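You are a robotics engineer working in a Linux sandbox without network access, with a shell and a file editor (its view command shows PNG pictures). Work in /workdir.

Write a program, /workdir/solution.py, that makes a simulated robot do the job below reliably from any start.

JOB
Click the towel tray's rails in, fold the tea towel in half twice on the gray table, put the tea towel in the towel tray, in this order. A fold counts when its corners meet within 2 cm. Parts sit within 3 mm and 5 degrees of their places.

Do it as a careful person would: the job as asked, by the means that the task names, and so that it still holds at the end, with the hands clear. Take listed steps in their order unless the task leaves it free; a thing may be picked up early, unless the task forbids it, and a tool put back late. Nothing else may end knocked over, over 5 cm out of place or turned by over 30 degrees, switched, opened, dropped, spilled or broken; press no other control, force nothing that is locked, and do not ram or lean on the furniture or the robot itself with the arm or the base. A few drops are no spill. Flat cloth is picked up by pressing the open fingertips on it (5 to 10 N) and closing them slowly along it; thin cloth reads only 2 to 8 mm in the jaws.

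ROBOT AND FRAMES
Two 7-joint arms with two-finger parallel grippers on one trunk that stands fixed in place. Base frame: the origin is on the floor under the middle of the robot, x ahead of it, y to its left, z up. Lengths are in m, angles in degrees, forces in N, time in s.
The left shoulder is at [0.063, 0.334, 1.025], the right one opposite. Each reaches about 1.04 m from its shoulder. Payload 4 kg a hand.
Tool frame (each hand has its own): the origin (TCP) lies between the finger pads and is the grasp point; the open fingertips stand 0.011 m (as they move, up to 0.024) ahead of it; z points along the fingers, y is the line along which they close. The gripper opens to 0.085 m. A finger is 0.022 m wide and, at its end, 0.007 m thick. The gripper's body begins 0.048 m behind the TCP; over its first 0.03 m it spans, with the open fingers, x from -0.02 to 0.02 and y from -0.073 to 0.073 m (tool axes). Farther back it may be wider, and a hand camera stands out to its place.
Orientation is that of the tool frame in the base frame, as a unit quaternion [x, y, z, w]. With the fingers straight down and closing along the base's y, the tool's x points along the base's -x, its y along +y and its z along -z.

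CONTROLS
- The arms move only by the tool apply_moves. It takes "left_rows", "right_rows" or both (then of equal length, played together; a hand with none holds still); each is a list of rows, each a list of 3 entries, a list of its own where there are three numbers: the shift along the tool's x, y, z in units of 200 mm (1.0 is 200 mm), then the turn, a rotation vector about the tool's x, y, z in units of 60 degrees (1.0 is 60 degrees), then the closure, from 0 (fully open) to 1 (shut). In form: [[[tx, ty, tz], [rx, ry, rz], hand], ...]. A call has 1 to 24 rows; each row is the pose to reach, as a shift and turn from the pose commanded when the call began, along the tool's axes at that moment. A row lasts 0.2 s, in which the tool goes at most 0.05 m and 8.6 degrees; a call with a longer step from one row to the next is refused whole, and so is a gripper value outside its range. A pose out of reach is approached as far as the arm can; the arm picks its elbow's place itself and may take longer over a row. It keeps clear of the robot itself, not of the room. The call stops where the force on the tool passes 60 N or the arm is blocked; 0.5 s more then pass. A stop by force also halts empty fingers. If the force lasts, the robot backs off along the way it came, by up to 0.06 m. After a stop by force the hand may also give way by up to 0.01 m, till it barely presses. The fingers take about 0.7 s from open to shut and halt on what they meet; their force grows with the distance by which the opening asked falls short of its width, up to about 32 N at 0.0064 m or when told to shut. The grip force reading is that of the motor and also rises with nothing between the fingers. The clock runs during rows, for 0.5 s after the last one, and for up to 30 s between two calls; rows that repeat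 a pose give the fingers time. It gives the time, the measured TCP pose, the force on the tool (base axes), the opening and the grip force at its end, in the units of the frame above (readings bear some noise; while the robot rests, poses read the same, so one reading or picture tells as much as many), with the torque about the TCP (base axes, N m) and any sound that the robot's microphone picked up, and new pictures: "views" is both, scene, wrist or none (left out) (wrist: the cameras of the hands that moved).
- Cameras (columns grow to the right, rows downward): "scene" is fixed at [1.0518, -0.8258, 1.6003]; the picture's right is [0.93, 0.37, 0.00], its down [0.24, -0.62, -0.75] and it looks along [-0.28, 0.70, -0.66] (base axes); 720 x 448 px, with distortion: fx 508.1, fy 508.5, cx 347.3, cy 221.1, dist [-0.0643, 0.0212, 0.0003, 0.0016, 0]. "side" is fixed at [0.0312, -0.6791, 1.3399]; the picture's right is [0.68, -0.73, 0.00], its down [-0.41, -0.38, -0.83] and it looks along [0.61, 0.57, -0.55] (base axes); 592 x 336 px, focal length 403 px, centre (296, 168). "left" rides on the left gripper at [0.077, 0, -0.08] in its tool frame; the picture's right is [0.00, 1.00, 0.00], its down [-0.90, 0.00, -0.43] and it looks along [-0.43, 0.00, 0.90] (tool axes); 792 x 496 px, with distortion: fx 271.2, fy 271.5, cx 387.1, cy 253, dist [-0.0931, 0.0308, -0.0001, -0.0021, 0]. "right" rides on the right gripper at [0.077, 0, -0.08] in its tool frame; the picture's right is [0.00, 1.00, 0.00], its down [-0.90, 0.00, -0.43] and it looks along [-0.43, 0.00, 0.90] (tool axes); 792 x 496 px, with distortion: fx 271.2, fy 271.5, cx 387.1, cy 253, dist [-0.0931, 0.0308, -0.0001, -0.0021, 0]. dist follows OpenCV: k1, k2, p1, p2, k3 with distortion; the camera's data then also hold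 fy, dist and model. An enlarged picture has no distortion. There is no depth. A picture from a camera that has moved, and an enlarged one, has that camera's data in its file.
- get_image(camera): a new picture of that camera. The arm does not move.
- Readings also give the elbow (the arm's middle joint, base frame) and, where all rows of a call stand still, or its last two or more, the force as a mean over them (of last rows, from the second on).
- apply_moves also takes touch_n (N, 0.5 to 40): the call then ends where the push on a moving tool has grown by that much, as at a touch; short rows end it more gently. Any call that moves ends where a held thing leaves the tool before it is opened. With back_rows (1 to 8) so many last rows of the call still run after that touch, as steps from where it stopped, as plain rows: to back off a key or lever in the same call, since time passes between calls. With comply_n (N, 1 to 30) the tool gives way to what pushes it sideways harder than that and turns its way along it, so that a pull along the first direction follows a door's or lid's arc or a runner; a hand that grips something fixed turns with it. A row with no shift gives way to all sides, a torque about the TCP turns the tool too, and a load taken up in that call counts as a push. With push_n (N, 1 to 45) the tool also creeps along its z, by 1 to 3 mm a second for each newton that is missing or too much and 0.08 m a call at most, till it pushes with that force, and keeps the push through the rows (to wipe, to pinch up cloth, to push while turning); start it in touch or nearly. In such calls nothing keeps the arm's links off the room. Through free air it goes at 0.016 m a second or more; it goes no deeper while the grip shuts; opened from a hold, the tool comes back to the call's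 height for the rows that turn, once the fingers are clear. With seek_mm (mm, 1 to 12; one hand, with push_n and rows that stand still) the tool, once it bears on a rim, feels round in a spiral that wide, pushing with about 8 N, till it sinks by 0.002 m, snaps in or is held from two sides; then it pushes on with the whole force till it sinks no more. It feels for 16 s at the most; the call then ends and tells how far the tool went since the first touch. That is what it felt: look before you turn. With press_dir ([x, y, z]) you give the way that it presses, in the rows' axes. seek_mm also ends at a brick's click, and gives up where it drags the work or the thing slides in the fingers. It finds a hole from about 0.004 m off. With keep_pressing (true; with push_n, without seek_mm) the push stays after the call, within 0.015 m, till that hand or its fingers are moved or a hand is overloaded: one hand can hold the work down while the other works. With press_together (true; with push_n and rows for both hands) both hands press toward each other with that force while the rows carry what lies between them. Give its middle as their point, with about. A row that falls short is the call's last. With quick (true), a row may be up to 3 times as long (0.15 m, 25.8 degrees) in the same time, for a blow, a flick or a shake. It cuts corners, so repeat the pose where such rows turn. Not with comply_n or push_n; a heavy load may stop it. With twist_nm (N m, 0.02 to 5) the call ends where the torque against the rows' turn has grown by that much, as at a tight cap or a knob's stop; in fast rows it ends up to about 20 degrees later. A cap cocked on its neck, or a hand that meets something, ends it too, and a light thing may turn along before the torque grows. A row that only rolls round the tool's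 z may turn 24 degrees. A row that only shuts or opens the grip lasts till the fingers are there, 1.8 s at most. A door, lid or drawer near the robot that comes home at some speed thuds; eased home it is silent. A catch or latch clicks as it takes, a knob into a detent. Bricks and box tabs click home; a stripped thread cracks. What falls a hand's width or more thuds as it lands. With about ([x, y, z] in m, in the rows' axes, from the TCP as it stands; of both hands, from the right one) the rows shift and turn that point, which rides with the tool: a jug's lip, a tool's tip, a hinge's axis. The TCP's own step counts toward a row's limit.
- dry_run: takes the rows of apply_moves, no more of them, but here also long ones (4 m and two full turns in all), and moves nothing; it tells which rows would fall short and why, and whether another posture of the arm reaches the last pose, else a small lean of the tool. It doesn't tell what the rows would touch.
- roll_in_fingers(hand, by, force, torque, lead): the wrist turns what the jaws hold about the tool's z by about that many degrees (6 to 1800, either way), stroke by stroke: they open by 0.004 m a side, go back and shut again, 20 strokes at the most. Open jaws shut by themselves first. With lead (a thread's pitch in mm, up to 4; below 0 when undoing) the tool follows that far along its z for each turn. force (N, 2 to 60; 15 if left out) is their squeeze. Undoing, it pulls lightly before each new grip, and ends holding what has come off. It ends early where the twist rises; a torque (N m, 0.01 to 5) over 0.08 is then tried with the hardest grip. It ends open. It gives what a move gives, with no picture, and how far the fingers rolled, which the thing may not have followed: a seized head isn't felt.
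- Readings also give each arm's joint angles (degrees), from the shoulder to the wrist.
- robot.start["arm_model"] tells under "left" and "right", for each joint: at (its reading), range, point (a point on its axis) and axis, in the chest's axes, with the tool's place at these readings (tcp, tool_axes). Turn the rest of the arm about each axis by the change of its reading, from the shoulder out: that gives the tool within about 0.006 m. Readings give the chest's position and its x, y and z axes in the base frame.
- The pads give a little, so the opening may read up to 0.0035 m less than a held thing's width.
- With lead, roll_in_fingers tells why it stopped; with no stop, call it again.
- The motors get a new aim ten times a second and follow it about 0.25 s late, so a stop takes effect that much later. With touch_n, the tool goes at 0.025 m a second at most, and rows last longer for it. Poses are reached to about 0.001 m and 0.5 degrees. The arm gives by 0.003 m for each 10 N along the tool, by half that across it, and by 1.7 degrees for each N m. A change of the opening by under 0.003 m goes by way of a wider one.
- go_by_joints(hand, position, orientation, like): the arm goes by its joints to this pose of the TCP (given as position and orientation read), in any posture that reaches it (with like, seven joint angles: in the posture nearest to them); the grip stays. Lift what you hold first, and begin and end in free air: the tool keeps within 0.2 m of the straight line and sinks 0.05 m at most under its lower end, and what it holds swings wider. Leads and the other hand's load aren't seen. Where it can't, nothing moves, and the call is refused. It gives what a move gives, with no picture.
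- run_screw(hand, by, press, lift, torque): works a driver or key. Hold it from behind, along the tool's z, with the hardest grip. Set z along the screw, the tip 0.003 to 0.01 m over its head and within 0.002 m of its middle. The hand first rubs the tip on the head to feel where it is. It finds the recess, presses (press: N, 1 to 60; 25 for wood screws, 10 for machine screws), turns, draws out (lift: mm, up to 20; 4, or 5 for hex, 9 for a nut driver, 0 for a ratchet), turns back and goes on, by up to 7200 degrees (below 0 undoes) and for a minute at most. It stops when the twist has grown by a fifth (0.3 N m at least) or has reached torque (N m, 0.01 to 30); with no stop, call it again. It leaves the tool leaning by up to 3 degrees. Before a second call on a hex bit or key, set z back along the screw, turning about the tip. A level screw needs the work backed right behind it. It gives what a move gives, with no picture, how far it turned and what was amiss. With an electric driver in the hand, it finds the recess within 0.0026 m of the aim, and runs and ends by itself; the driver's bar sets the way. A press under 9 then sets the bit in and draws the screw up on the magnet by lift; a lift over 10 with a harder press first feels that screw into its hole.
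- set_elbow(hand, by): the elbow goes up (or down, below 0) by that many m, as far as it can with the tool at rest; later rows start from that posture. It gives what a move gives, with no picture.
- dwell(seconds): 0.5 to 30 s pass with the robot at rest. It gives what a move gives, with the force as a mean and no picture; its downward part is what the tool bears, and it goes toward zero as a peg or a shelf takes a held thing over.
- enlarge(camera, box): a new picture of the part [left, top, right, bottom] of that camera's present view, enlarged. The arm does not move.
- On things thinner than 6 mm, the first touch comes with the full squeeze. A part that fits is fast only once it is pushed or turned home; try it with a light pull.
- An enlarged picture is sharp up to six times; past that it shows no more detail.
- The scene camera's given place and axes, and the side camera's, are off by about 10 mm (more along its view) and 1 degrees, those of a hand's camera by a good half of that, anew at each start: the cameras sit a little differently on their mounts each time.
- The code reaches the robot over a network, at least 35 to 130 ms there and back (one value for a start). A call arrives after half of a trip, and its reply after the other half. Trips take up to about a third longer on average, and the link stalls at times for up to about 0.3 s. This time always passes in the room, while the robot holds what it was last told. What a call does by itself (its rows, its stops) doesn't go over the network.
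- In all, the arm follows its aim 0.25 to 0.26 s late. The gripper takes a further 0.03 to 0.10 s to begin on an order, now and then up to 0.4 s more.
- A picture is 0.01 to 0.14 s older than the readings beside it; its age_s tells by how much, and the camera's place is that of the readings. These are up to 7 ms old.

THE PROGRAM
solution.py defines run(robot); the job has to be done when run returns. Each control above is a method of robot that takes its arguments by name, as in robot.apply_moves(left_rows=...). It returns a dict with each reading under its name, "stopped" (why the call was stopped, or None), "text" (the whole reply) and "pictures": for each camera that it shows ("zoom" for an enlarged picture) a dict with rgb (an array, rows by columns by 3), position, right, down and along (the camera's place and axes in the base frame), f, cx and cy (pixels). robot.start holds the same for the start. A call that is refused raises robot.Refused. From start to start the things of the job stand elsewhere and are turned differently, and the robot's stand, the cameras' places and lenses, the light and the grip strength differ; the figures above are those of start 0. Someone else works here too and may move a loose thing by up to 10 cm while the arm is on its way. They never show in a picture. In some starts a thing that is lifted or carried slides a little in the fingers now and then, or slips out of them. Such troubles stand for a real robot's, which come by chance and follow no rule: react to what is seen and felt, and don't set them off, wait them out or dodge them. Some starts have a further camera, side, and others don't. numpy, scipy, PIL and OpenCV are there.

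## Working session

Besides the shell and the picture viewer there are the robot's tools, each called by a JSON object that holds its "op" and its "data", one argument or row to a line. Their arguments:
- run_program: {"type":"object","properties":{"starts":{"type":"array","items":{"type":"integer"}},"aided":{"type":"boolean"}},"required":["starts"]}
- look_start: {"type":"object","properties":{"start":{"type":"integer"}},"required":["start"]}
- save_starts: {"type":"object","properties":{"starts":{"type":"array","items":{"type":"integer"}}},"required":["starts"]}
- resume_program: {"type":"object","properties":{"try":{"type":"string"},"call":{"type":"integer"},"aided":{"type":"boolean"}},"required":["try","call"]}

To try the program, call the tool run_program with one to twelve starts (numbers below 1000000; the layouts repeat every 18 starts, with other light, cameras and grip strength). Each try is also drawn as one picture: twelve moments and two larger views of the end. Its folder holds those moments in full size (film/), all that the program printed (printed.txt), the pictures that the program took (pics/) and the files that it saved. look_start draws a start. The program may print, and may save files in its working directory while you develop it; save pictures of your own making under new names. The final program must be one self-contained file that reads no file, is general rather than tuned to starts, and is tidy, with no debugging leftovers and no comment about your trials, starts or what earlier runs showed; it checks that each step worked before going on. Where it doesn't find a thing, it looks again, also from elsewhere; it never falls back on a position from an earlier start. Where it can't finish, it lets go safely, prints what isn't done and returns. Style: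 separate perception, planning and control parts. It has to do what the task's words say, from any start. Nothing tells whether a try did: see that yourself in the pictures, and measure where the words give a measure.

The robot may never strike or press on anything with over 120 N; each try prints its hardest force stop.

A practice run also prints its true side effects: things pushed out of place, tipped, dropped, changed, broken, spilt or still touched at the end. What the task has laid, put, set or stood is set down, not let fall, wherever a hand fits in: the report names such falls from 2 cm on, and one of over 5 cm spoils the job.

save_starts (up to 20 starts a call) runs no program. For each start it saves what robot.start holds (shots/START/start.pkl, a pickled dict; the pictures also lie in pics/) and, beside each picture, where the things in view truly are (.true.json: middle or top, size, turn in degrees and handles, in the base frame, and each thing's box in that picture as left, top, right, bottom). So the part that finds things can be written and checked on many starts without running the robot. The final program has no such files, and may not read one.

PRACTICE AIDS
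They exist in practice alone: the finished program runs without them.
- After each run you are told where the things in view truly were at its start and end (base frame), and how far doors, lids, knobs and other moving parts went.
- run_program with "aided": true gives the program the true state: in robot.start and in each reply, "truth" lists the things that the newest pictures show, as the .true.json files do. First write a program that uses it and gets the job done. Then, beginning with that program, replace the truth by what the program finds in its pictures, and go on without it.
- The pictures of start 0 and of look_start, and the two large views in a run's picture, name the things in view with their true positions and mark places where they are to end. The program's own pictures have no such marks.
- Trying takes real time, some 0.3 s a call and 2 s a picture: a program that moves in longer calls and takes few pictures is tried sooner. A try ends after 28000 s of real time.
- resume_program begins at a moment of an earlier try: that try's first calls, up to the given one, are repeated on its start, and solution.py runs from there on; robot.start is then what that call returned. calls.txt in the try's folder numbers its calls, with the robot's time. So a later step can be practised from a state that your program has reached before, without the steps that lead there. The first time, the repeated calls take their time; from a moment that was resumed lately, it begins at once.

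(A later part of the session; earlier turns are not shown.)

View /workdir/v/m.png

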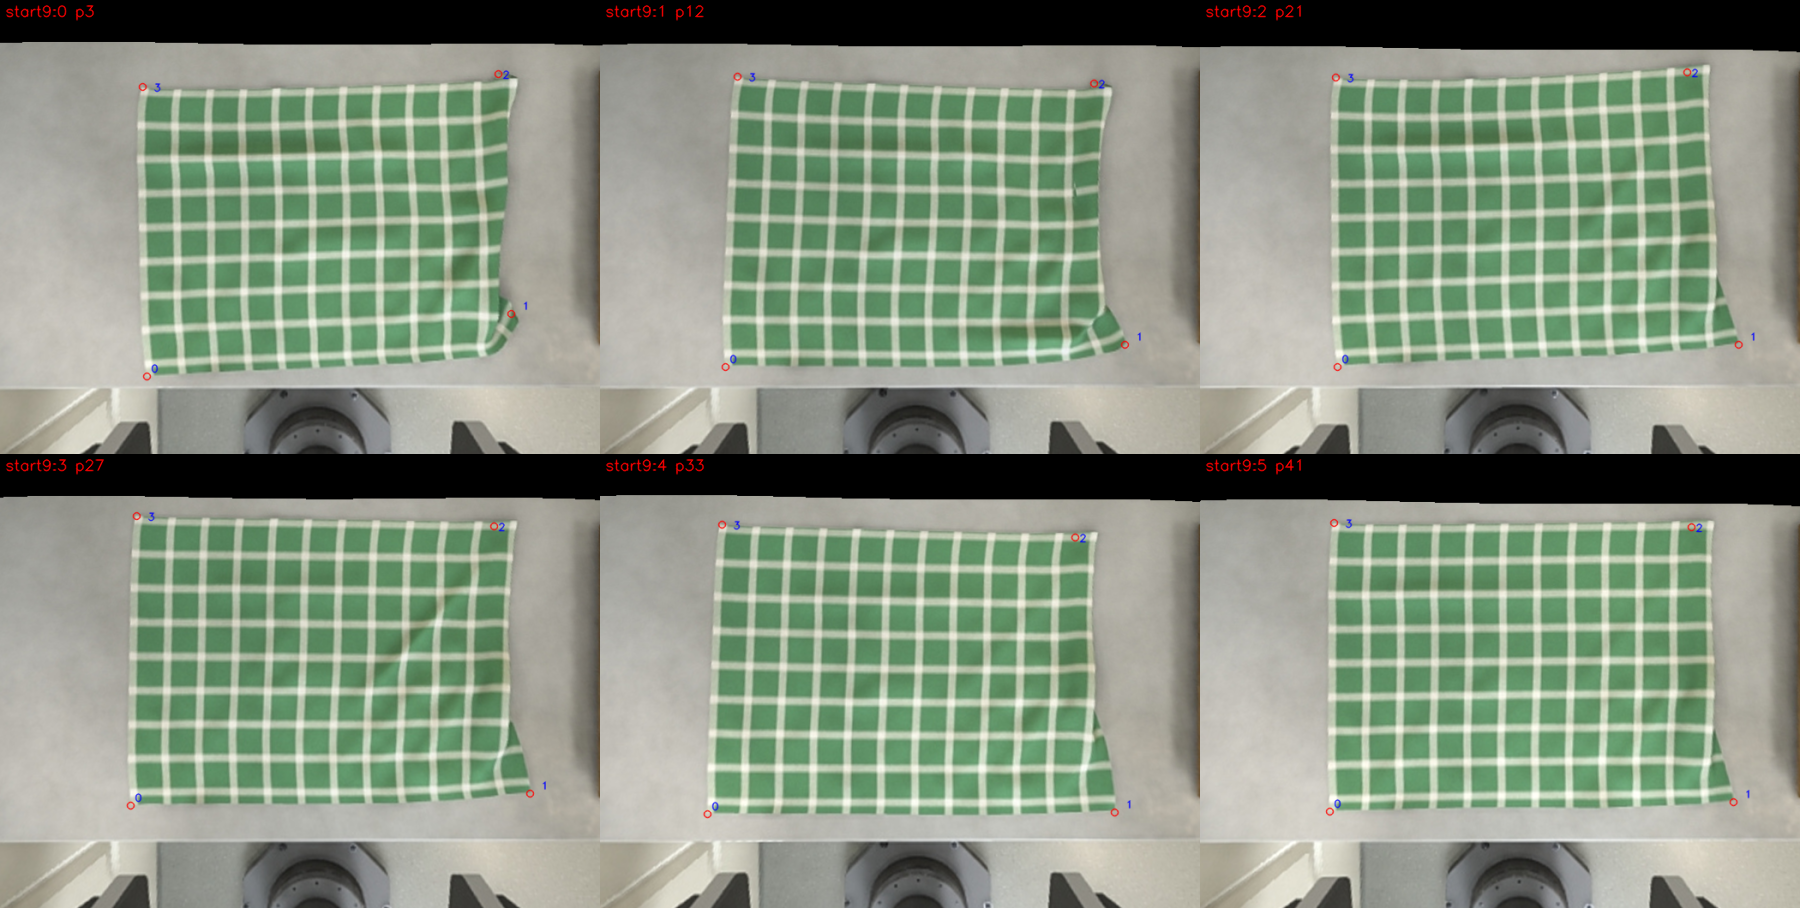

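```bash
cd /workdir && wc -l src/*.py && cat src/74_towel.py
```

```text
   16 src/00_head.py
   73 src/10_geom.py
  130 src/20_view.py
  291 src/22_parts.py
  107 src/24_towel.py
  287 src/40_plan.py
  222 src/42_plan_towel.py
  145 src/60_ctl.py
  198 src/70_bench.py
  283 src/72_rails.py
  271 src/74_towel.py
   12 src/90_run.py
 2035 total
class TowelHandling:
    """Looks at the towel, takes hold of it, slides it and lays it down."""

    LAYER_GAP = 0.0012
    SHELF_OPENING = 0.05

    def __init__(self, bench):
        self.bench, self.arms = bench, bench.arms

    def look(self, xy, height, hand="left", yaw=0.0, level=0.002):
        """The towel as seen from above. The camera follows it if it is not at this place."""
        bench = self.bench
        for shift in (0.2, -0.4, 0.0):
            bench.travel({hand: overhead_pose(hand, xy, height, yaw), other_hand(hand): parking_pose(other_hand(hand))},
                         opening=FULL_OPENING, rest=3)
            sheet = find_towel(self.arms.look(hand), level)
            if sheet is not None and (norm(sheet.middle - xy) < 0.3 * height or not shift):
                log('sheet',FOLDS(),sheet.corners.round(3).tolist(),np.array([sheet.span(*p) for p in EDGES+DIAGONALS]).round(3),'rag %.3f'%sheet.raggedness())
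                return sheet
            xy = xy + [0, shift] if sheet is None else sheet.middle
        raise Trouble("the towel was not found")

    def far_end(self):
        """The corners of the end that lies beyond the raised hands. Each camera sees the one on the other side."""
        from_left, from_right = (find_towel(self.arms.look(hand, masked=False), beyond=self.arms.aim[hand].position[0] + 0.09)
                                 for hand in HANDS)
        if from_left is None or from_right is None:
            raise Trouble("the towel's far end was not found")
        log('far',from_left.corners[2:].round(3).tolist(),from_right.corners[2:].round(3).tolist())
        return from_left.corners[2], from_right.corners[3]

    def check_hold(self, hands, layers=1):
        if min(self.arms.gap(hand) for hand in hands) < 0.5 * layers * self.LAYER_GAP:
            raise Trouble("the fingers have no hold of the towel")

    def propped(self, hand):
        """Whether a fold stands crosswise in the jaws. They then hold the outer layer only."""
        return self.arms.gap(hand) > 4.1 * self.LAYER_GAP

    def pinch(self, sheet, places, opening):
        """Gather a pleat at each hand's place, given as (xy, axes)."""
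        self.bench.come_down(places, opening, 0.006)
        if not all(sheet.matches(self.arms.look(hand)) for hand in places):
            raise Trouble("the towel has moved")
        widths = [*[opening] * 4, *np.linspace(opening, 0, 2 + int(opening / 0.006)), 0]
        self.arms.press_along({hand: [(self.arms.aim[hand].backed(tip_length(width) - tip_length(opening)), width)
                                      for width in widths] for hand in places}, 6)
        self.check_hold(places, 2)

    def lift(self, hanger, stations, step=0.022):
        self.arms.move(hanger.through(stations), step=step, rest=3)
        self.check_hold(hanger.poses)

    def lay(self, hanger, stations):
        self.arms.move(hanger.through(stations), step=0.015)
        self.arms.grip(hanger.poses, 0.028, rows=4)

    def lift_off(self, hands):
        self.arms.withdraw({hand: self.arms.aim[hand].moved([0.015, 0, 0.06]) for hand in hands})

    def slide(self, places, opening, pivot, shift, turn=0.0):
        """Press the fingertips on the folded towel at their places, and shift it while turning it about a pivot."""
        arms = self.arms
        self.bench.come_down(places, opening, 0.009)
        arms.press_along({hand: [(arms.aim[hand], opening)] * 4 for hand in places}, 5.5)
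        shares = np.linspace(0, 1, 2 + int(max(norm(shift) / 0.006, abs(turn) / 2.4)))
        arms.press_along({hand: [(arms.aim[hand].swung(pivot, share * turn).moved(share * np.append(shift, 0)), opening)
                                 for share in shares] for hand in places}, 5.5)
        arms.rise(places)

    def slide_packet(self, xy, shift, turn=0.0):
        self.slide({"left": (xy, hand_axes(-turn / 2))}, 0.08, xy, shift, turn)

    def _shelve(self, hanger, stations):
        """Paths that lead the lower fingertips of the opened hands through these stations."""
        return {hand: [on_lower_pad(pose, self.SHELF_OPENING) for pose in path]
                for hand, path in hanger.through(stations).items()}

    def _bite(self, poses):
        """Rows that shut the upper fingers onto the lower ones, which stay where they are."""
        return {hand: [(on_lower_pad(pose, width), width) for width in np.linspace(self.SHELF_OPENING, 0, 8)]
                for hand, pose in poses.items()}

    def take_corners(self, sheet):
        """Take the corners of the strip's overhanging end. Gives the hanger and its station."""
        arms = self.arms
        hanger, stations = jaws_at_corners(sheet.between(0, 1)[1], self.bench.table)
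        self.bench.park(*HANDS)
        for hand in HANDS:
            arms.assume(hand, sideways_pose(hand), arms.SIDEWAYS)
        arms.move({hand: [pose] for hand, pose in hanger.at(*stations[0]).items()}, opening=self.SHELF_OPENING)
        arms.move(self._shelve(hanger, stations), step=0.015, rest=2)
        arms.play(self._bite(hanger.at(*stations[-1])))
        self.check_hold(HANDS, 3)
        return hanger, stations[-1]

    def take_at_edge(self, sheet):
        """Slide the packet's fold off the table into the right hand's waiting jaws. Gives the hanger and its station."""
        arms, bench = self.arms, self.bench
        fold = sheet.between(0, 1)
        hanger, stations = jaws_at_edge(fold[1], bench.table)
        bench.park(*HANDS)
        bench.travel(hanger.at(*stations[0]), opening=self.SHELF_OPENING)
        arms.place("right", *self._shelve(hanger, stations)["right"])
        bite = self._bite(hanger.at(*stations[-1]))
        for push in (fold[0] - stations[-1][0] + 0.04, 0.008, 0.008):
            if not arms.opening["right"]:
                arms.play({"right": bite["right"][::-1]})
            self.slide_packet(fold + [0.14, 0], [-push, 0])
            arms.play(bite)
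            if not self.propped("right"):
                break
        bench.park("left")
        self.check_hold(["right"], 4)
        return hanger, stations[-1]

    def let_go(self):
        """Lay what the hands still hold on the table, and take them away."""
        arms, table = self.arms, self.bench.table
        holding = [hand for hand in HANDS if arms.opening[hand] == 0 and arms.gap(hand) > self.LAYER_GAP / 2
                   and arms.aim[hand].position[2] > TABLE_Z + 0.04]
        with suppress(Trouble):
            if holding:
                ahead = max(0, table.front + 0.12 - min(arms.aim[hand].position[0] for hand in holding))
                arms.try_move({hand: [arms.aim[hand].moved([ahead, 0, 0])] for hand in holding}, step=0.02, touch_n=8)
                arms.try_move({hand: [arms.aim[hand].raised(TABLE_Z + 0.04 - arms.aim[hand].position[2])]
                               for hand in holding}, step=0.02, touch_n=5)
        self.bench.clear_hands()


class TowelFolding:
    """Spreads the towel, folds it to a strip and then to a packet, and lays that in the tray.

    For the first fold the towel is lifted along its middle line, so that its halves hang together.
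    A pinch from above gets only the top layer, so after that the towel is taken where it overhangs the table.
    """

    ATTEMPTS = 6
    STROKES = 26

    def __init__(self, bench):
        self.bench, self.arms, self.hands = bench, bench.arms, TowelHandling(bench)
        self.step = self._fold_lengthwise

    def run(self):
        for _ in range(self.ATTEMPTS):
            try:
                while self.step:
                    self.step()
                break
            except Trouble as trouble:
                print(f"Towel: {trouble}; looking again.")
                self.hands.let_go()
        else:
            raise Trouble("the towel is not in the tray" if self.step == self._put_in_tray else "it is not folded twice")
        self._check_tray()

    def _ahead(self, distance):
        """The place in the towel's lane that lies this far from the table's front edge."""
        return np.array([self.bench.table.front + distance, towel_lane(self.bench.tray)])

    def _start_over(self, reason):
        self.step = self._fold_lengthwise
        return Trouble(reason)

    def _drag(self, strokes, step):
        plan = share_strokes(strokes, self.bench.table)
        if plan:
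            self.bench.drag(plan, step)

    def _spread(self):
        place = self._ahead(0.035 + TOWEL[1] / 2)
        spreading = Spreading(rectangle(place, TOWEL))
        for _ in range(self.STROKES):
            sheet = self.hands.look(place + [0.01, 0], 0.43)
            if spreading.done(sheet):
                return sheet
            self._drag(*spreading.next_strokes(sheet))
            log('pull',spreading.pulled[-1] or ('sweep',spreading.swept[-1]))
        raise Trouble("the towel would not lie flat")

    def _fold_lengthwise(self):
        arms, hands, opening = self.arms, self.hands, 0.045
        sheet = self._spread()
        left, right = sheet.between(0, 3), sheet.between(1, 2)
        line = unit(left - right)
        hands.pinch(sheet, {"left": (left - 0.014 * line, hand_axes(angle_of(-line))),
                            "right": (right + 0.014 * line, hand_axes(angle_of(line)))}, opening)
        ease = 0.0015 * np.append(line, 0)
        hanger = Hanger({"left": arms.pose("left").moved(-ease), "right": arms.pose("right").moved(ease)},
                        above((left + right) / 2, 0.002), angle_of(line))
        laying = way_down((TOWEL[1] - opening) / 2 + 0.01, *self._ahead(0))
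        hands.lift(hanger, way_up(hanger, laying[0]))
        hands.lay(hanger, laying)
        self.step = self._turn_strip
        hands.lift_off(HANDS)

    def _slide_end_over_edge(self, sheet):
        """Slide the strip so that it points straight ahead and overhangs the table. Tells whether it had to."""
        middle = sheet.between(2, 3) - TOWEL[0] / 2 * heading(sheet.yaw)
        shift = self._ahead(TOWEL[0] / 2 - OVERHANG) - middle
        amiss = abs(sheet.yaw) > 2.5 or abs(shift[0]) > 0.006 or abs(shift[1]) > 0.02
        if amiss:
            self.hands.slide(strip_holds(middle, sheet.yaw), 0.0, middle, shift, -sheet.yaw)
        return amiss

    def _turn_strip(self):
        """Check the first fold, draw the strip straight by its ends if need be, and give it a quarter turn."""
        place = self._ahead(0.128)
        for _ in range(3):
            sheet = self.hands.look(place + [0.02, 0], 0.33)
            if lies_flat(sheet, STRIP, 0.018) and norm(sheet.middle - place) < 0.04:
                self.step = self._fold_across
                self._slide_end_over_edge(sheet.facing(90))
                return
            self._drag([(end + 0.03 * unit(sheet.middle - end), place + [0, side * (TOWEL[0] / 2 - 0.026)])
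                        for end, side in ((sheet.between(0, 3), 1), (sheet.between(1, 2), -1))], 0.012)
        raise self._start_over("the corners of the first fold do not meet")

    def _strip_at_edge(self):
        for _ in range(4):
            sheet = self.hands.look(self._ahead(0.185), 0.36, yaw=-90)
            if not lies_flat(sheet, STRIP[::-1] - [0, 0.012], 0.022):
                break
            if not self._slide_end_over_edge(sheet):
                return sheet
        raise self._start_over("the strip does not lie straight")

    def _fold_across(self):
        hands = self.hands
        hanger, station = hands.take_corners(self._strip_at_edge())
        lifting = way_up_from_edge(station)
        hands.lift(hanger, lifting, step=0.015)
        laying = way_onto_end(*hands.far_end())
        hands.lay(hanger, lifting[-1:] + laying[:-1])
        self.step = self._put_in_tray
        self.arms.try_move(hanger.through(laying[-2:]), step=0.012)
        self.bench.park(*HANDS)

    def _packet_at_edge(self):
        """Check the second fold, and slide the packet till that fold lies along the table's front edge."""
        goal = np.array([self.bench.table.front + 0.005 + PACKET[1] / 2, 0.08])
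        for _ in range(4):
            sheet = self.hands.look(goal + [0.06, -0.02], 0.33)
            if not lies_flat(sheet, PACKET, 0.022):
                raise self._start_over("the corners of the second fold do not meet")
            if abs(sheet.yaw) < 4 and abs(sheet.middle[0] - goal[0]) < 0.012 and abs(sheet.middle[1] - goal[1]) < 0.03:
                return sheet
            self.hands.slide_packet(sheet.middle, goal - sheet.middle, -sheet.yaw)
        raise Trouble("the towel would not slide to the table's edge")

    def _put_in_tray(self):
        bench, hands = self.bench, self.hands
        hanger, station = hands.take_at_edge(self._packet_at_edge())
        lifting = way_off_edge(station, bench.tray.xy[1])
        hands.lift(hanger, lifting)
        bench.locate_tray_from_left()
        hands.lay(hanger, lifting[-1:] + way_into_tray(bench.tray, bench.table))
        self.step = None
        hands.lift_off(["right"])

    def _check_tray(self):
        """The outline of the towel is too large or askew unless its corners meet."""
        tray = self.bench.tray
        sheet = self.hands.look(tray.xy + [0.02, 0], 0.33, "right", level=TRAY_FLOOR + 0.004)
        if tray.distance(sheet.outline).max() > -SLOT_INSET:
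            raise Trouble("the towel hangs over a rail")
        if not lies_flat(sheet, PACKET, 0.022):
            raise Trouble("the corners no longer meet")
```

```bash
cd /workdir && cat src/24_towel.py src/42_plan_towel.py
```

```text
def closed(cells, radius):
    """The cells with all gaps narrower than twice the radius filled."""
    return ndimage.distance_transform_edt(ndimage.distance_transform_edt(~cells) < radius / MAP.cell) >= radius / MAP.cell


def green_cells(view, height):
    """The map cells that show the towel's green checks, and all that the view shows."""
    green, seen = view.sample(view.greenness, MAP.level(height))
    return ndimage.binary_opening((green > 0.55) & seen), seen


def towel_cells(view, height, checks, seen):
    """The map cells that the towel covers, its pale stripes included."""
    level = MAP.level(height)
    if not checks.any():
        return checks
    away = ndimage.distance_transform_edt(~checks) * MAP.cell
    plain = seen & ~ndimage.binary_dilation(view.sample(view.light_wood | view.dark_wood, level)[0] > 0.5, iterations=2)
    red, green, blue = cv2.split(view.sample(cv2.GaussianBlur(view.colour, (0, 0), 0.7), level)[0])
    bare = (plain & (away > 1.3 * STRIPE) & (green > 0.5)).astype(float)

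    def excess(values):
        return values - ndimage.gaussian_filter(values * bare, 4) / (ndimage.gaussian_filter(bare, 4) + 1e-6)

    paleness = excess((2 * green - red - blue) / (green + 0.1)) / 0.12 + np.clip(excess(green) - 0.1, 0, 1) / 0.2
    cells = closed(checks | ndimage.binary_opening(plain & (away < 1.25 * STRIPE) & (paleness > 0.55)), STRIPE)
    return ndimage.binary_fill_holes(largest_patch(cells))


def polygon_area(points):
    x, y = np.moveaxis(np.asarray(points), -1, 0)
    return (x * np.roll(y, -1, -1) - y * np.roll(x, -1, -1)).sum(axis=-1) / 2


class Sheet:
    """The towel as seen from above. Its corners run anticlockwise: near left, near right, far right, far left."""

    def __init__(self, cells, checks):
        self.cells, self.checks = cells, checks
        self.area = cells.sum() * MAP.cell ** 2
        self.middle = MAP.xy[cells].mean(axis=0)
        self.depth = ndimage.distance_transform_edt(cells) * MAP.cell
        contours, _ = cv2.findContours(cells.astype(np.uint8), cv2.RETR_EXTERNAL, cv2.CHAIN_APPROX_NONE)
        outline = MAP.corner + MAP.cell * max(contours, key=len)[:, 0, ::-1]
        self.outline = outline if polygon_area(outline) > 0 else outline[::-1]
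        self.corners = np.array([self._sharpened(index) for index in self._widest_four()])
        self.facing(0)

    def facing(self, yaw):
        """Count the corners as seen when looking this way."""
        ahead, left = heading(yaw), heading(yaw + 90)
        self.corners = max((np.roll(self.corners, turn, 0) for turn in range(4)),
                           key=lambda c: (c[0] - c[1] + c[3] - c[2]) @ left + (c[2] - c[1] + c[3] - c[0]) @ ahead)
        return self

    def _widest_four(self):
        """The four points of the outline that span the most area."""
        hull = np.sort(cv2.convexHull((self.outline * 1000).astype(np.float32), returnPoints=False).ravel())
        fours = np.array(list(itertools.combinations(hull[::1 + len(hull) // 50], 4)))
        return fours[np.argmax(polygon_area(self.outline[fours]))]

    def _sharpened(self, index):
        """Where the edges on either side of a blunt corner meet, if they are straight."""
        lines = []
        for side in (-1, 1):
            edge = self.outline.take(index + side * np.arange(6, 30), axis=0, mode="wrap")
            normal = np.linalg.svd(edge - edge.mean(axis=0))[2][1]
            normal *= np.sign(normal @ (edge.mean(axis=0) - self.middle))
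            lines.append([*normal, normal @ edge.mean(axis=0) + MAP.cell / 2])
        meeting = np.linalg.lstsq(np.array(lines)[:, :2], np.array(lines)[:, 2], rcond=None)[0]
        return meeting if norm(meeting - self.outline[index]) < 0.012 else self.outline[index]

    @property
    def yaw(self):
        return angle_of(self.corners[2:].sum(axis=0) - self.corners[:2].sum(axis=0))

    def between(self, first, second):
        return (self.corners[first] + self.corners[second]) / 2

    def span(self, first, second):
        return norm(self.corners[first] - self.corners[second])

    def raggedness(self):
        """How far the outline strays from the straight sides between the corners."""
        sides = (self.corners * 1000).astype(np.float32)
        return max(abs(cv2.pointPolygonTest(sides, tuple(point * 1000), True)) for point in self.outline) / 1000

    def inside(self, point, depth):
        """The place nearest to a point that lies at least this far within the outline."""
        places = MAP.xy[self.depth >= min(depth, self.depth.max())]
        return places[np.argmin(norm(places - point))]

    def matches(self, view):
        """Whether a close view shows the checks where they were."""
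        checks, seen = green_cells(view, 0.002)
        near = seen & (norm(MAP.xy - view.origin[:2]) < 0.12) & ndimage.maximum_filter(self.cells | checks, 9)
        log('match',near.sum(),np.mean((checks == self.checks)[near]))
        return near.any() and np.mean((checks == self.checks)[near]) > 0.78


def find_towel(view, height=0.002, beyond=0.0):
    """The towel at this height over the table, or the part of it that lies beyond some x."""
    checks, seen = green_cells(view, height)
    cells = towel_cells(view, height, checks & (MAP.xy[..., 0] > beyond), seen)
    return Sheet(cells, checks) if cells.sum() * MAP.cell ** 2 > 0.008 else None


def tip_length(opening):
    """How far the fingertips stand ahead of the TCP."""
    return TIP - 0.013 * (opening / FULL_OPENING) ** 2.3


def touching(xy, height, axes, opening=0.0):
    """The pose that has the lowest edge of the fingertips at this height over a place."""
    edge = -np.clip(8 * axes[2, 0], -1, 1) * FINGER_HALF_WIDTH
    return Pose(above(xy, height) - axes @ [edge, 0, tip_length(opening)], axes)


def on_lower_pad(shut, opening):
    """The pose of an opened hand whose lower fingertip is where it would be in this pose with the fingers shut."""
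    return Pose(shut.point([0, np.sign(shut.axes[2, 1]) * opening / 2, TIP - tip_length(opening)]), shut.axes)


def overhead_pose(hand, xy, height, yaw=0.0):
    """A pose whose camera sees the table all round a place, with the fingers out of the way."""
    for shortfall in np.arange(0, 0.4, 0.01):
        pose = camera_over(xy - [shortfall, 0], height, turning([0, -np.degrees(shortfall / height), 0]) @ hand_axes(yaw, 4))
        if within_reach(hand, pose, 0.015):
            break
    return pose


def rectangle(middle, size):
    """Corners of a rectangle with its first side along y, in the order of a sheet's."""
    return middle + np.array([[-1, 1], [-1, -1], [1, -1], [1, 1]]) * size[::-1] / 2


STRIP, PACKET = TOWEL * [1, 0.5], TOWEL[::-1] / 2
OVERHANG = 0.026


def towel_lane(tray):
    """The y at which the towel is worked on: between the arms, and clear of the tray."""
    return max(0.02, tray.xy[1] + TRAY_HALF[1] + 0.055 + TOWEL[0] / 2)


EDGES = ((0, 1), (3, 2), (1, 2), (0, 3))
DIAGONALS = ((0, 2), (1, 3))


def slack(sheet, goal):
    """By how much each edge and diagonal of the sheet is shorter than that of the goal."""
    return {pair: norm(goal[pair[0]] - goal[pair[1]]) - sheet.span(*pair) for pair in EDGES + DIAGONALS}


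def lies_flat(sheet, size, tolerance):
    """Whether the sheet is a smooth rectangle of this size."""
    short = slack(sheet, rectangle(sheet.middle, size))
    return (max(abs(short[pair]) for pair in EDGES) < tolerance and sheet.raggedness() < tolerance + 0.003
            and abs(short[DIAGONALS[0]] - short[DIAGONALS[1]]) < 2.5 * tolerance)


class Spreading:
    """Chooses the pairs of strokes, each (start, end), that smooth the towel out onto a goal."""

    def __init__(self, goal):
        self.goal = goal
        self.pulled, self.stretched, self.swept = [], set(), []

    def done(self, sheet):
        tolerance = np.interp(len(self.pulled), [12, 24], [0.008, 0.014])
        return lies_flat(sheet, TOWEL, tolerance) and norm(sheet.corners - self.goal).max() < 0.03

    def next_strokes(self, sheet):
        """The strokes for the two hands, and how far they go in a row. Pairs just pulled wait for the others."""
        short, off = slack(sheet, self.goal), norm(sheet.corners - self.goal)
        need = {pair: short[pair] * (1 if pair in EDGES else 0.4) + 0.15 * off[list(pair)].sum() + 0.003 for pair in short}
        shortest = max(EDGES, key=short.get)
        if shortest in self.stretched and short[shortest] > 0.014:
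            return self._sweep(sheet, shortest), 0.035
        for age, pair in enumerate(reversed(self.pulled[-3:])):
            need[pair] = need.get(pair, 0) * 0.25 * (age + 1)
        return self._pull(sheet, max(short, key=need.get)), 0.012

    def _pull(self, sheet, pair):
        """Draw two corners apart, a little beyond their goals."""
        goal, strokes = self.goal, []
        nearly_open = sheet.area > 0.85 * TOWEL.prod()
        self.pulled.append(pair)
        if nearly_open:
            self.stretched.add(pair)
        for corner, other in (pair, pair[::-1]):
            start = sheet.inside(sheet.corners[corner], 0.016 if sheet.area > 0.4 * TOWEL.prod() else 0.012)
            inward = unit(unit(goal[corner - 1] - goal[corner]) + unit(goal[corner - 3] - goal[corner]))
            end = goal[corner] + inward * norm(start - sheet.corners[corner]) + 0.004 * unit(goal[corner] - goal[other])
            strokes.append((start, end))
        return strokes

    def _sweep(self, sheet, shortest):
        """An edge that stays short has an end tucked under. Drawing the cloth briskly away from that end unrolls it."""
        sides = [pair for pair in EDGES if len({*pair, *shortest}) == 3]
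        pair = min(sides, key=lambda pair: (self.swept.count(pair), -norm((sheet.corners - self.goal)[list(pair)]).max()))
        self.swept.append(pair)
        self.pulled += [None] * 3
        self.stretched.clear()
        first, second = sheet.corners[list(pair)]
        inward = sheet.middle - (first + second) / 2
        starts = [corner + 0.05 * unit(other - corner) + 0.1 * unit(inward) for corner, other in ((first, second), (second, first))]
        return [(start, start + 0.8 * inward) for start in starts]


def stroke_attitudes(hand, stroke, table):
    """The attitudes, each as (cost, lean, axes), in which this hand can draw its fingertips along a stroke."""
    outward = angle_of(np.mean(stroke, axis=0) - SHOULDER[hand][:2])
    for turn, lean in itertools.product((0, -25, 25), range(4, 53, 6)):
        axes = hand_axes(outward + turn, lean)
        poses = [touching(xy, height, axes) for xy in stroke for height in (0, 0.08)]
        if all(usable(hand, pose, table, spare=0.008) for pose in poses):
            crowding = max(0, max(elbow_at(hand, pose, 30)[1] for pose in poses) + 0.06 - table.wall)
            yield lean + 0.2 * abs(turn) + 1000 * crowding, lean, axes


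def share_strokes(strokes, table):
    """Give each hand one of two strokes, as (start, end, axes), so that the arms keep clear of each other."""
    plans = []
    for order in (strokes, strokes[::-1]):
        options = [list(stroke_attitudes(hand, stroke, table)) for hand, stroke in zip(HANDS, order)]
        for (left_cost, left_lean, left), (right_cost, right_lean, right) in itertools.product(*options):
            plans.append((left_cost + right_cost + 2 * max(0, abs(left_lean - right_lean) - 12),
                          {"left": (*order[0], left), "right": (*order[1], right)}))
    for _, plan in sorted(plans, key=lambda entry: entry[0]):
        if all(clearance({hand: touching(start + share * (end - start), 0, axes)
                          for hand, (start, end, axes) in plan.items()}) > 0.03 for share in (0, 0.5, 1)):
            return plan
    return None


class Hanger:
    """Hands that hold the towel's top edge and move as one body."""

    def __init__(self, poses, middle, yaw):
        self.poses, self.middle, self.yaw = poses, middle, yaw

    def at(self, x, y, height, yaw, pitch):
        """The poses with the held edge here, and the fingers tipped forward by `pitch` or as far as reach demands."""
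        for angle in np.arange(pitch, pitch + 60, 2):
            turn = turning(-angle * np.append(heading(yaw), 0)) @ turning((yaw - self.yaw) * UP)
            poses = {hand: Pose(above((x, y), height) + turn @ (pose.position - self.middle), turn @ pose.axes)
                     for hand, pose in self.poses.items()}
            if all(within_reach(hand, pose, 0.012) for hand, pose in poses.items()):
                break
        return poses

    def through(self, stations):
        """Paths through stations (x, y, height, yaw, pitch), starting from the first."""
        stations = np.array(stations, float)
        steps = [self.at(*(start + share * (end - start))) for start, end in zip(stations, stations[1:])
                 for share in np.linspace(0, 1, 2 + int(norm((end - start)[:3]) / 0.06))[1:]]
        return {hand: [step[hand] for step in steps] for hand in self.poses}


def way_up(hanger, station):
    """Stations that lift the towel straight off the table and take it to a station."""
    x, y, z = hanger.middle
    return [(x, y, z - TABLE_Z, hanger.yaw, 0), (x, y, station[2] + 0.015, hanger.yaw, 0), station]


def way_down(drop, x, y):
    """Stations that lay two hanging layers on the table, away from the robot, with their lower edges trailing."""
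    return [(x, y, drop + 0.015, 90, 0), (x + 0.075, y, drop - 0.022, 90, 0), (x + drop + 0.05, y, 0.008, 90, 0)]


def strip_holds(middle, yaw):
    """Where and how the fingertips bear on the strip, so that the arms stay apart as they turn it straight ahead."""
    return {"left": (middle + 0.15 * heading(yaw), hand_axes(yaw - 30, 28)),
            "right": (middle - 0.175 * heading(yaw), hand_axes(yaw - 45, 12, yaw + 45))}


def jaws_at_corners(y, table):
    """Both hands as shelves for the corners of the strip's overhanging end, and the stations that lead there.

    They pass in front of the end and come up from below, since it droops.
    """
    x = table.front - 0.015
    hanger = Hanger({hand: Pose(above((x, y + aside), 0), hand_axes(yaw, 60)).backed(TIP)
                     for hand, aside, yaw in (("left", 0.056, -90), ("right", -0.044, 90))}, above((x, y), 0), 90)
    return hanger, [(x + ahead, y, height, 90, 82)
                    for ahead, height in ((-0.01, 0.14), (-0.025, 0.06), (-0.03, -0.035), (0, -0.035), (-0.012, -0.004), (0, -0.001))]


def way_up_from_edge(start):
    """Stations that raise the strip's end, and draw half of the strip up with it."""
    x, y = start[:2]
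    return [start, *((x + ahead, y, height, 90, pitch) for ahead, height, pitch in (
        (-0.015, 0.04, 55), (-0.035, 0.1, 20), (-0.064, 0.17, 0), (-0.044, 0.235, 0), (0.036, 0.235, 0)))]


def way_onto_end(right, left):
    """Stations that lay the held end on the one with these corners. The last one brushes the released end flat."""
    yaw = angle_of(left - right)
    return [(*((left + right) / 2 + ahead * heading(yaw - 90)), height, yaw, 0)
            for ahead, height in ((-0.105, 0.08), (-0.027, 0.022), (0.025, 0.018))]


def jaws_at_edge(y, table):
    """The right hand as a shelf at the table's front edge, and the stations that lead there.

    It comes in aslant, since straight on its wrist would meet the trunk.
    """
    x = table.front - 0.014
    hanger = Hanger({"right": Pose(above((x, y + 0.011), 0), hand_axes(90, 45)).backed(TIP)}, above((x, y), 0), 90)
    return hanger, [(x + 0.03, y, 0.12, 90, 15), (x - 0.02, y, 0.06, 90, 55), (x - 0.01, y, 0.01, 90, 97),
                    (x, y, -0.003, 90, 97)]


def way_off_edge(start, goal_y):
    """Stations that draw the folded towel off the table's edge and carry it along in front of the table."""
    x, y = start[:2]
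    return [start, (x - 0.015, y, 0.04, 90, 65), (x - 0.03, y, 0.14, 90, 25), (x - 0.035, y, 0.25, 90, 0),
            (x - 0.035, goal_y, 0.25, 90, 0)]


def way_into_tray(tray, table):
    """Stations that draw the folded towel up over the table's edge and the near rail into the tray."""
    edge = table.front - tray.xy[0]
    return [(*tray.at(along), height, 90 + tray.yaw, 0) for along, height in (
        (edge - 0.05, 0.25), (edge - 0.05, 0.11), (-0.13, 0.11), (-0.06, 0.07), (0.02, 0.03), (0.08, 0.024))]
```

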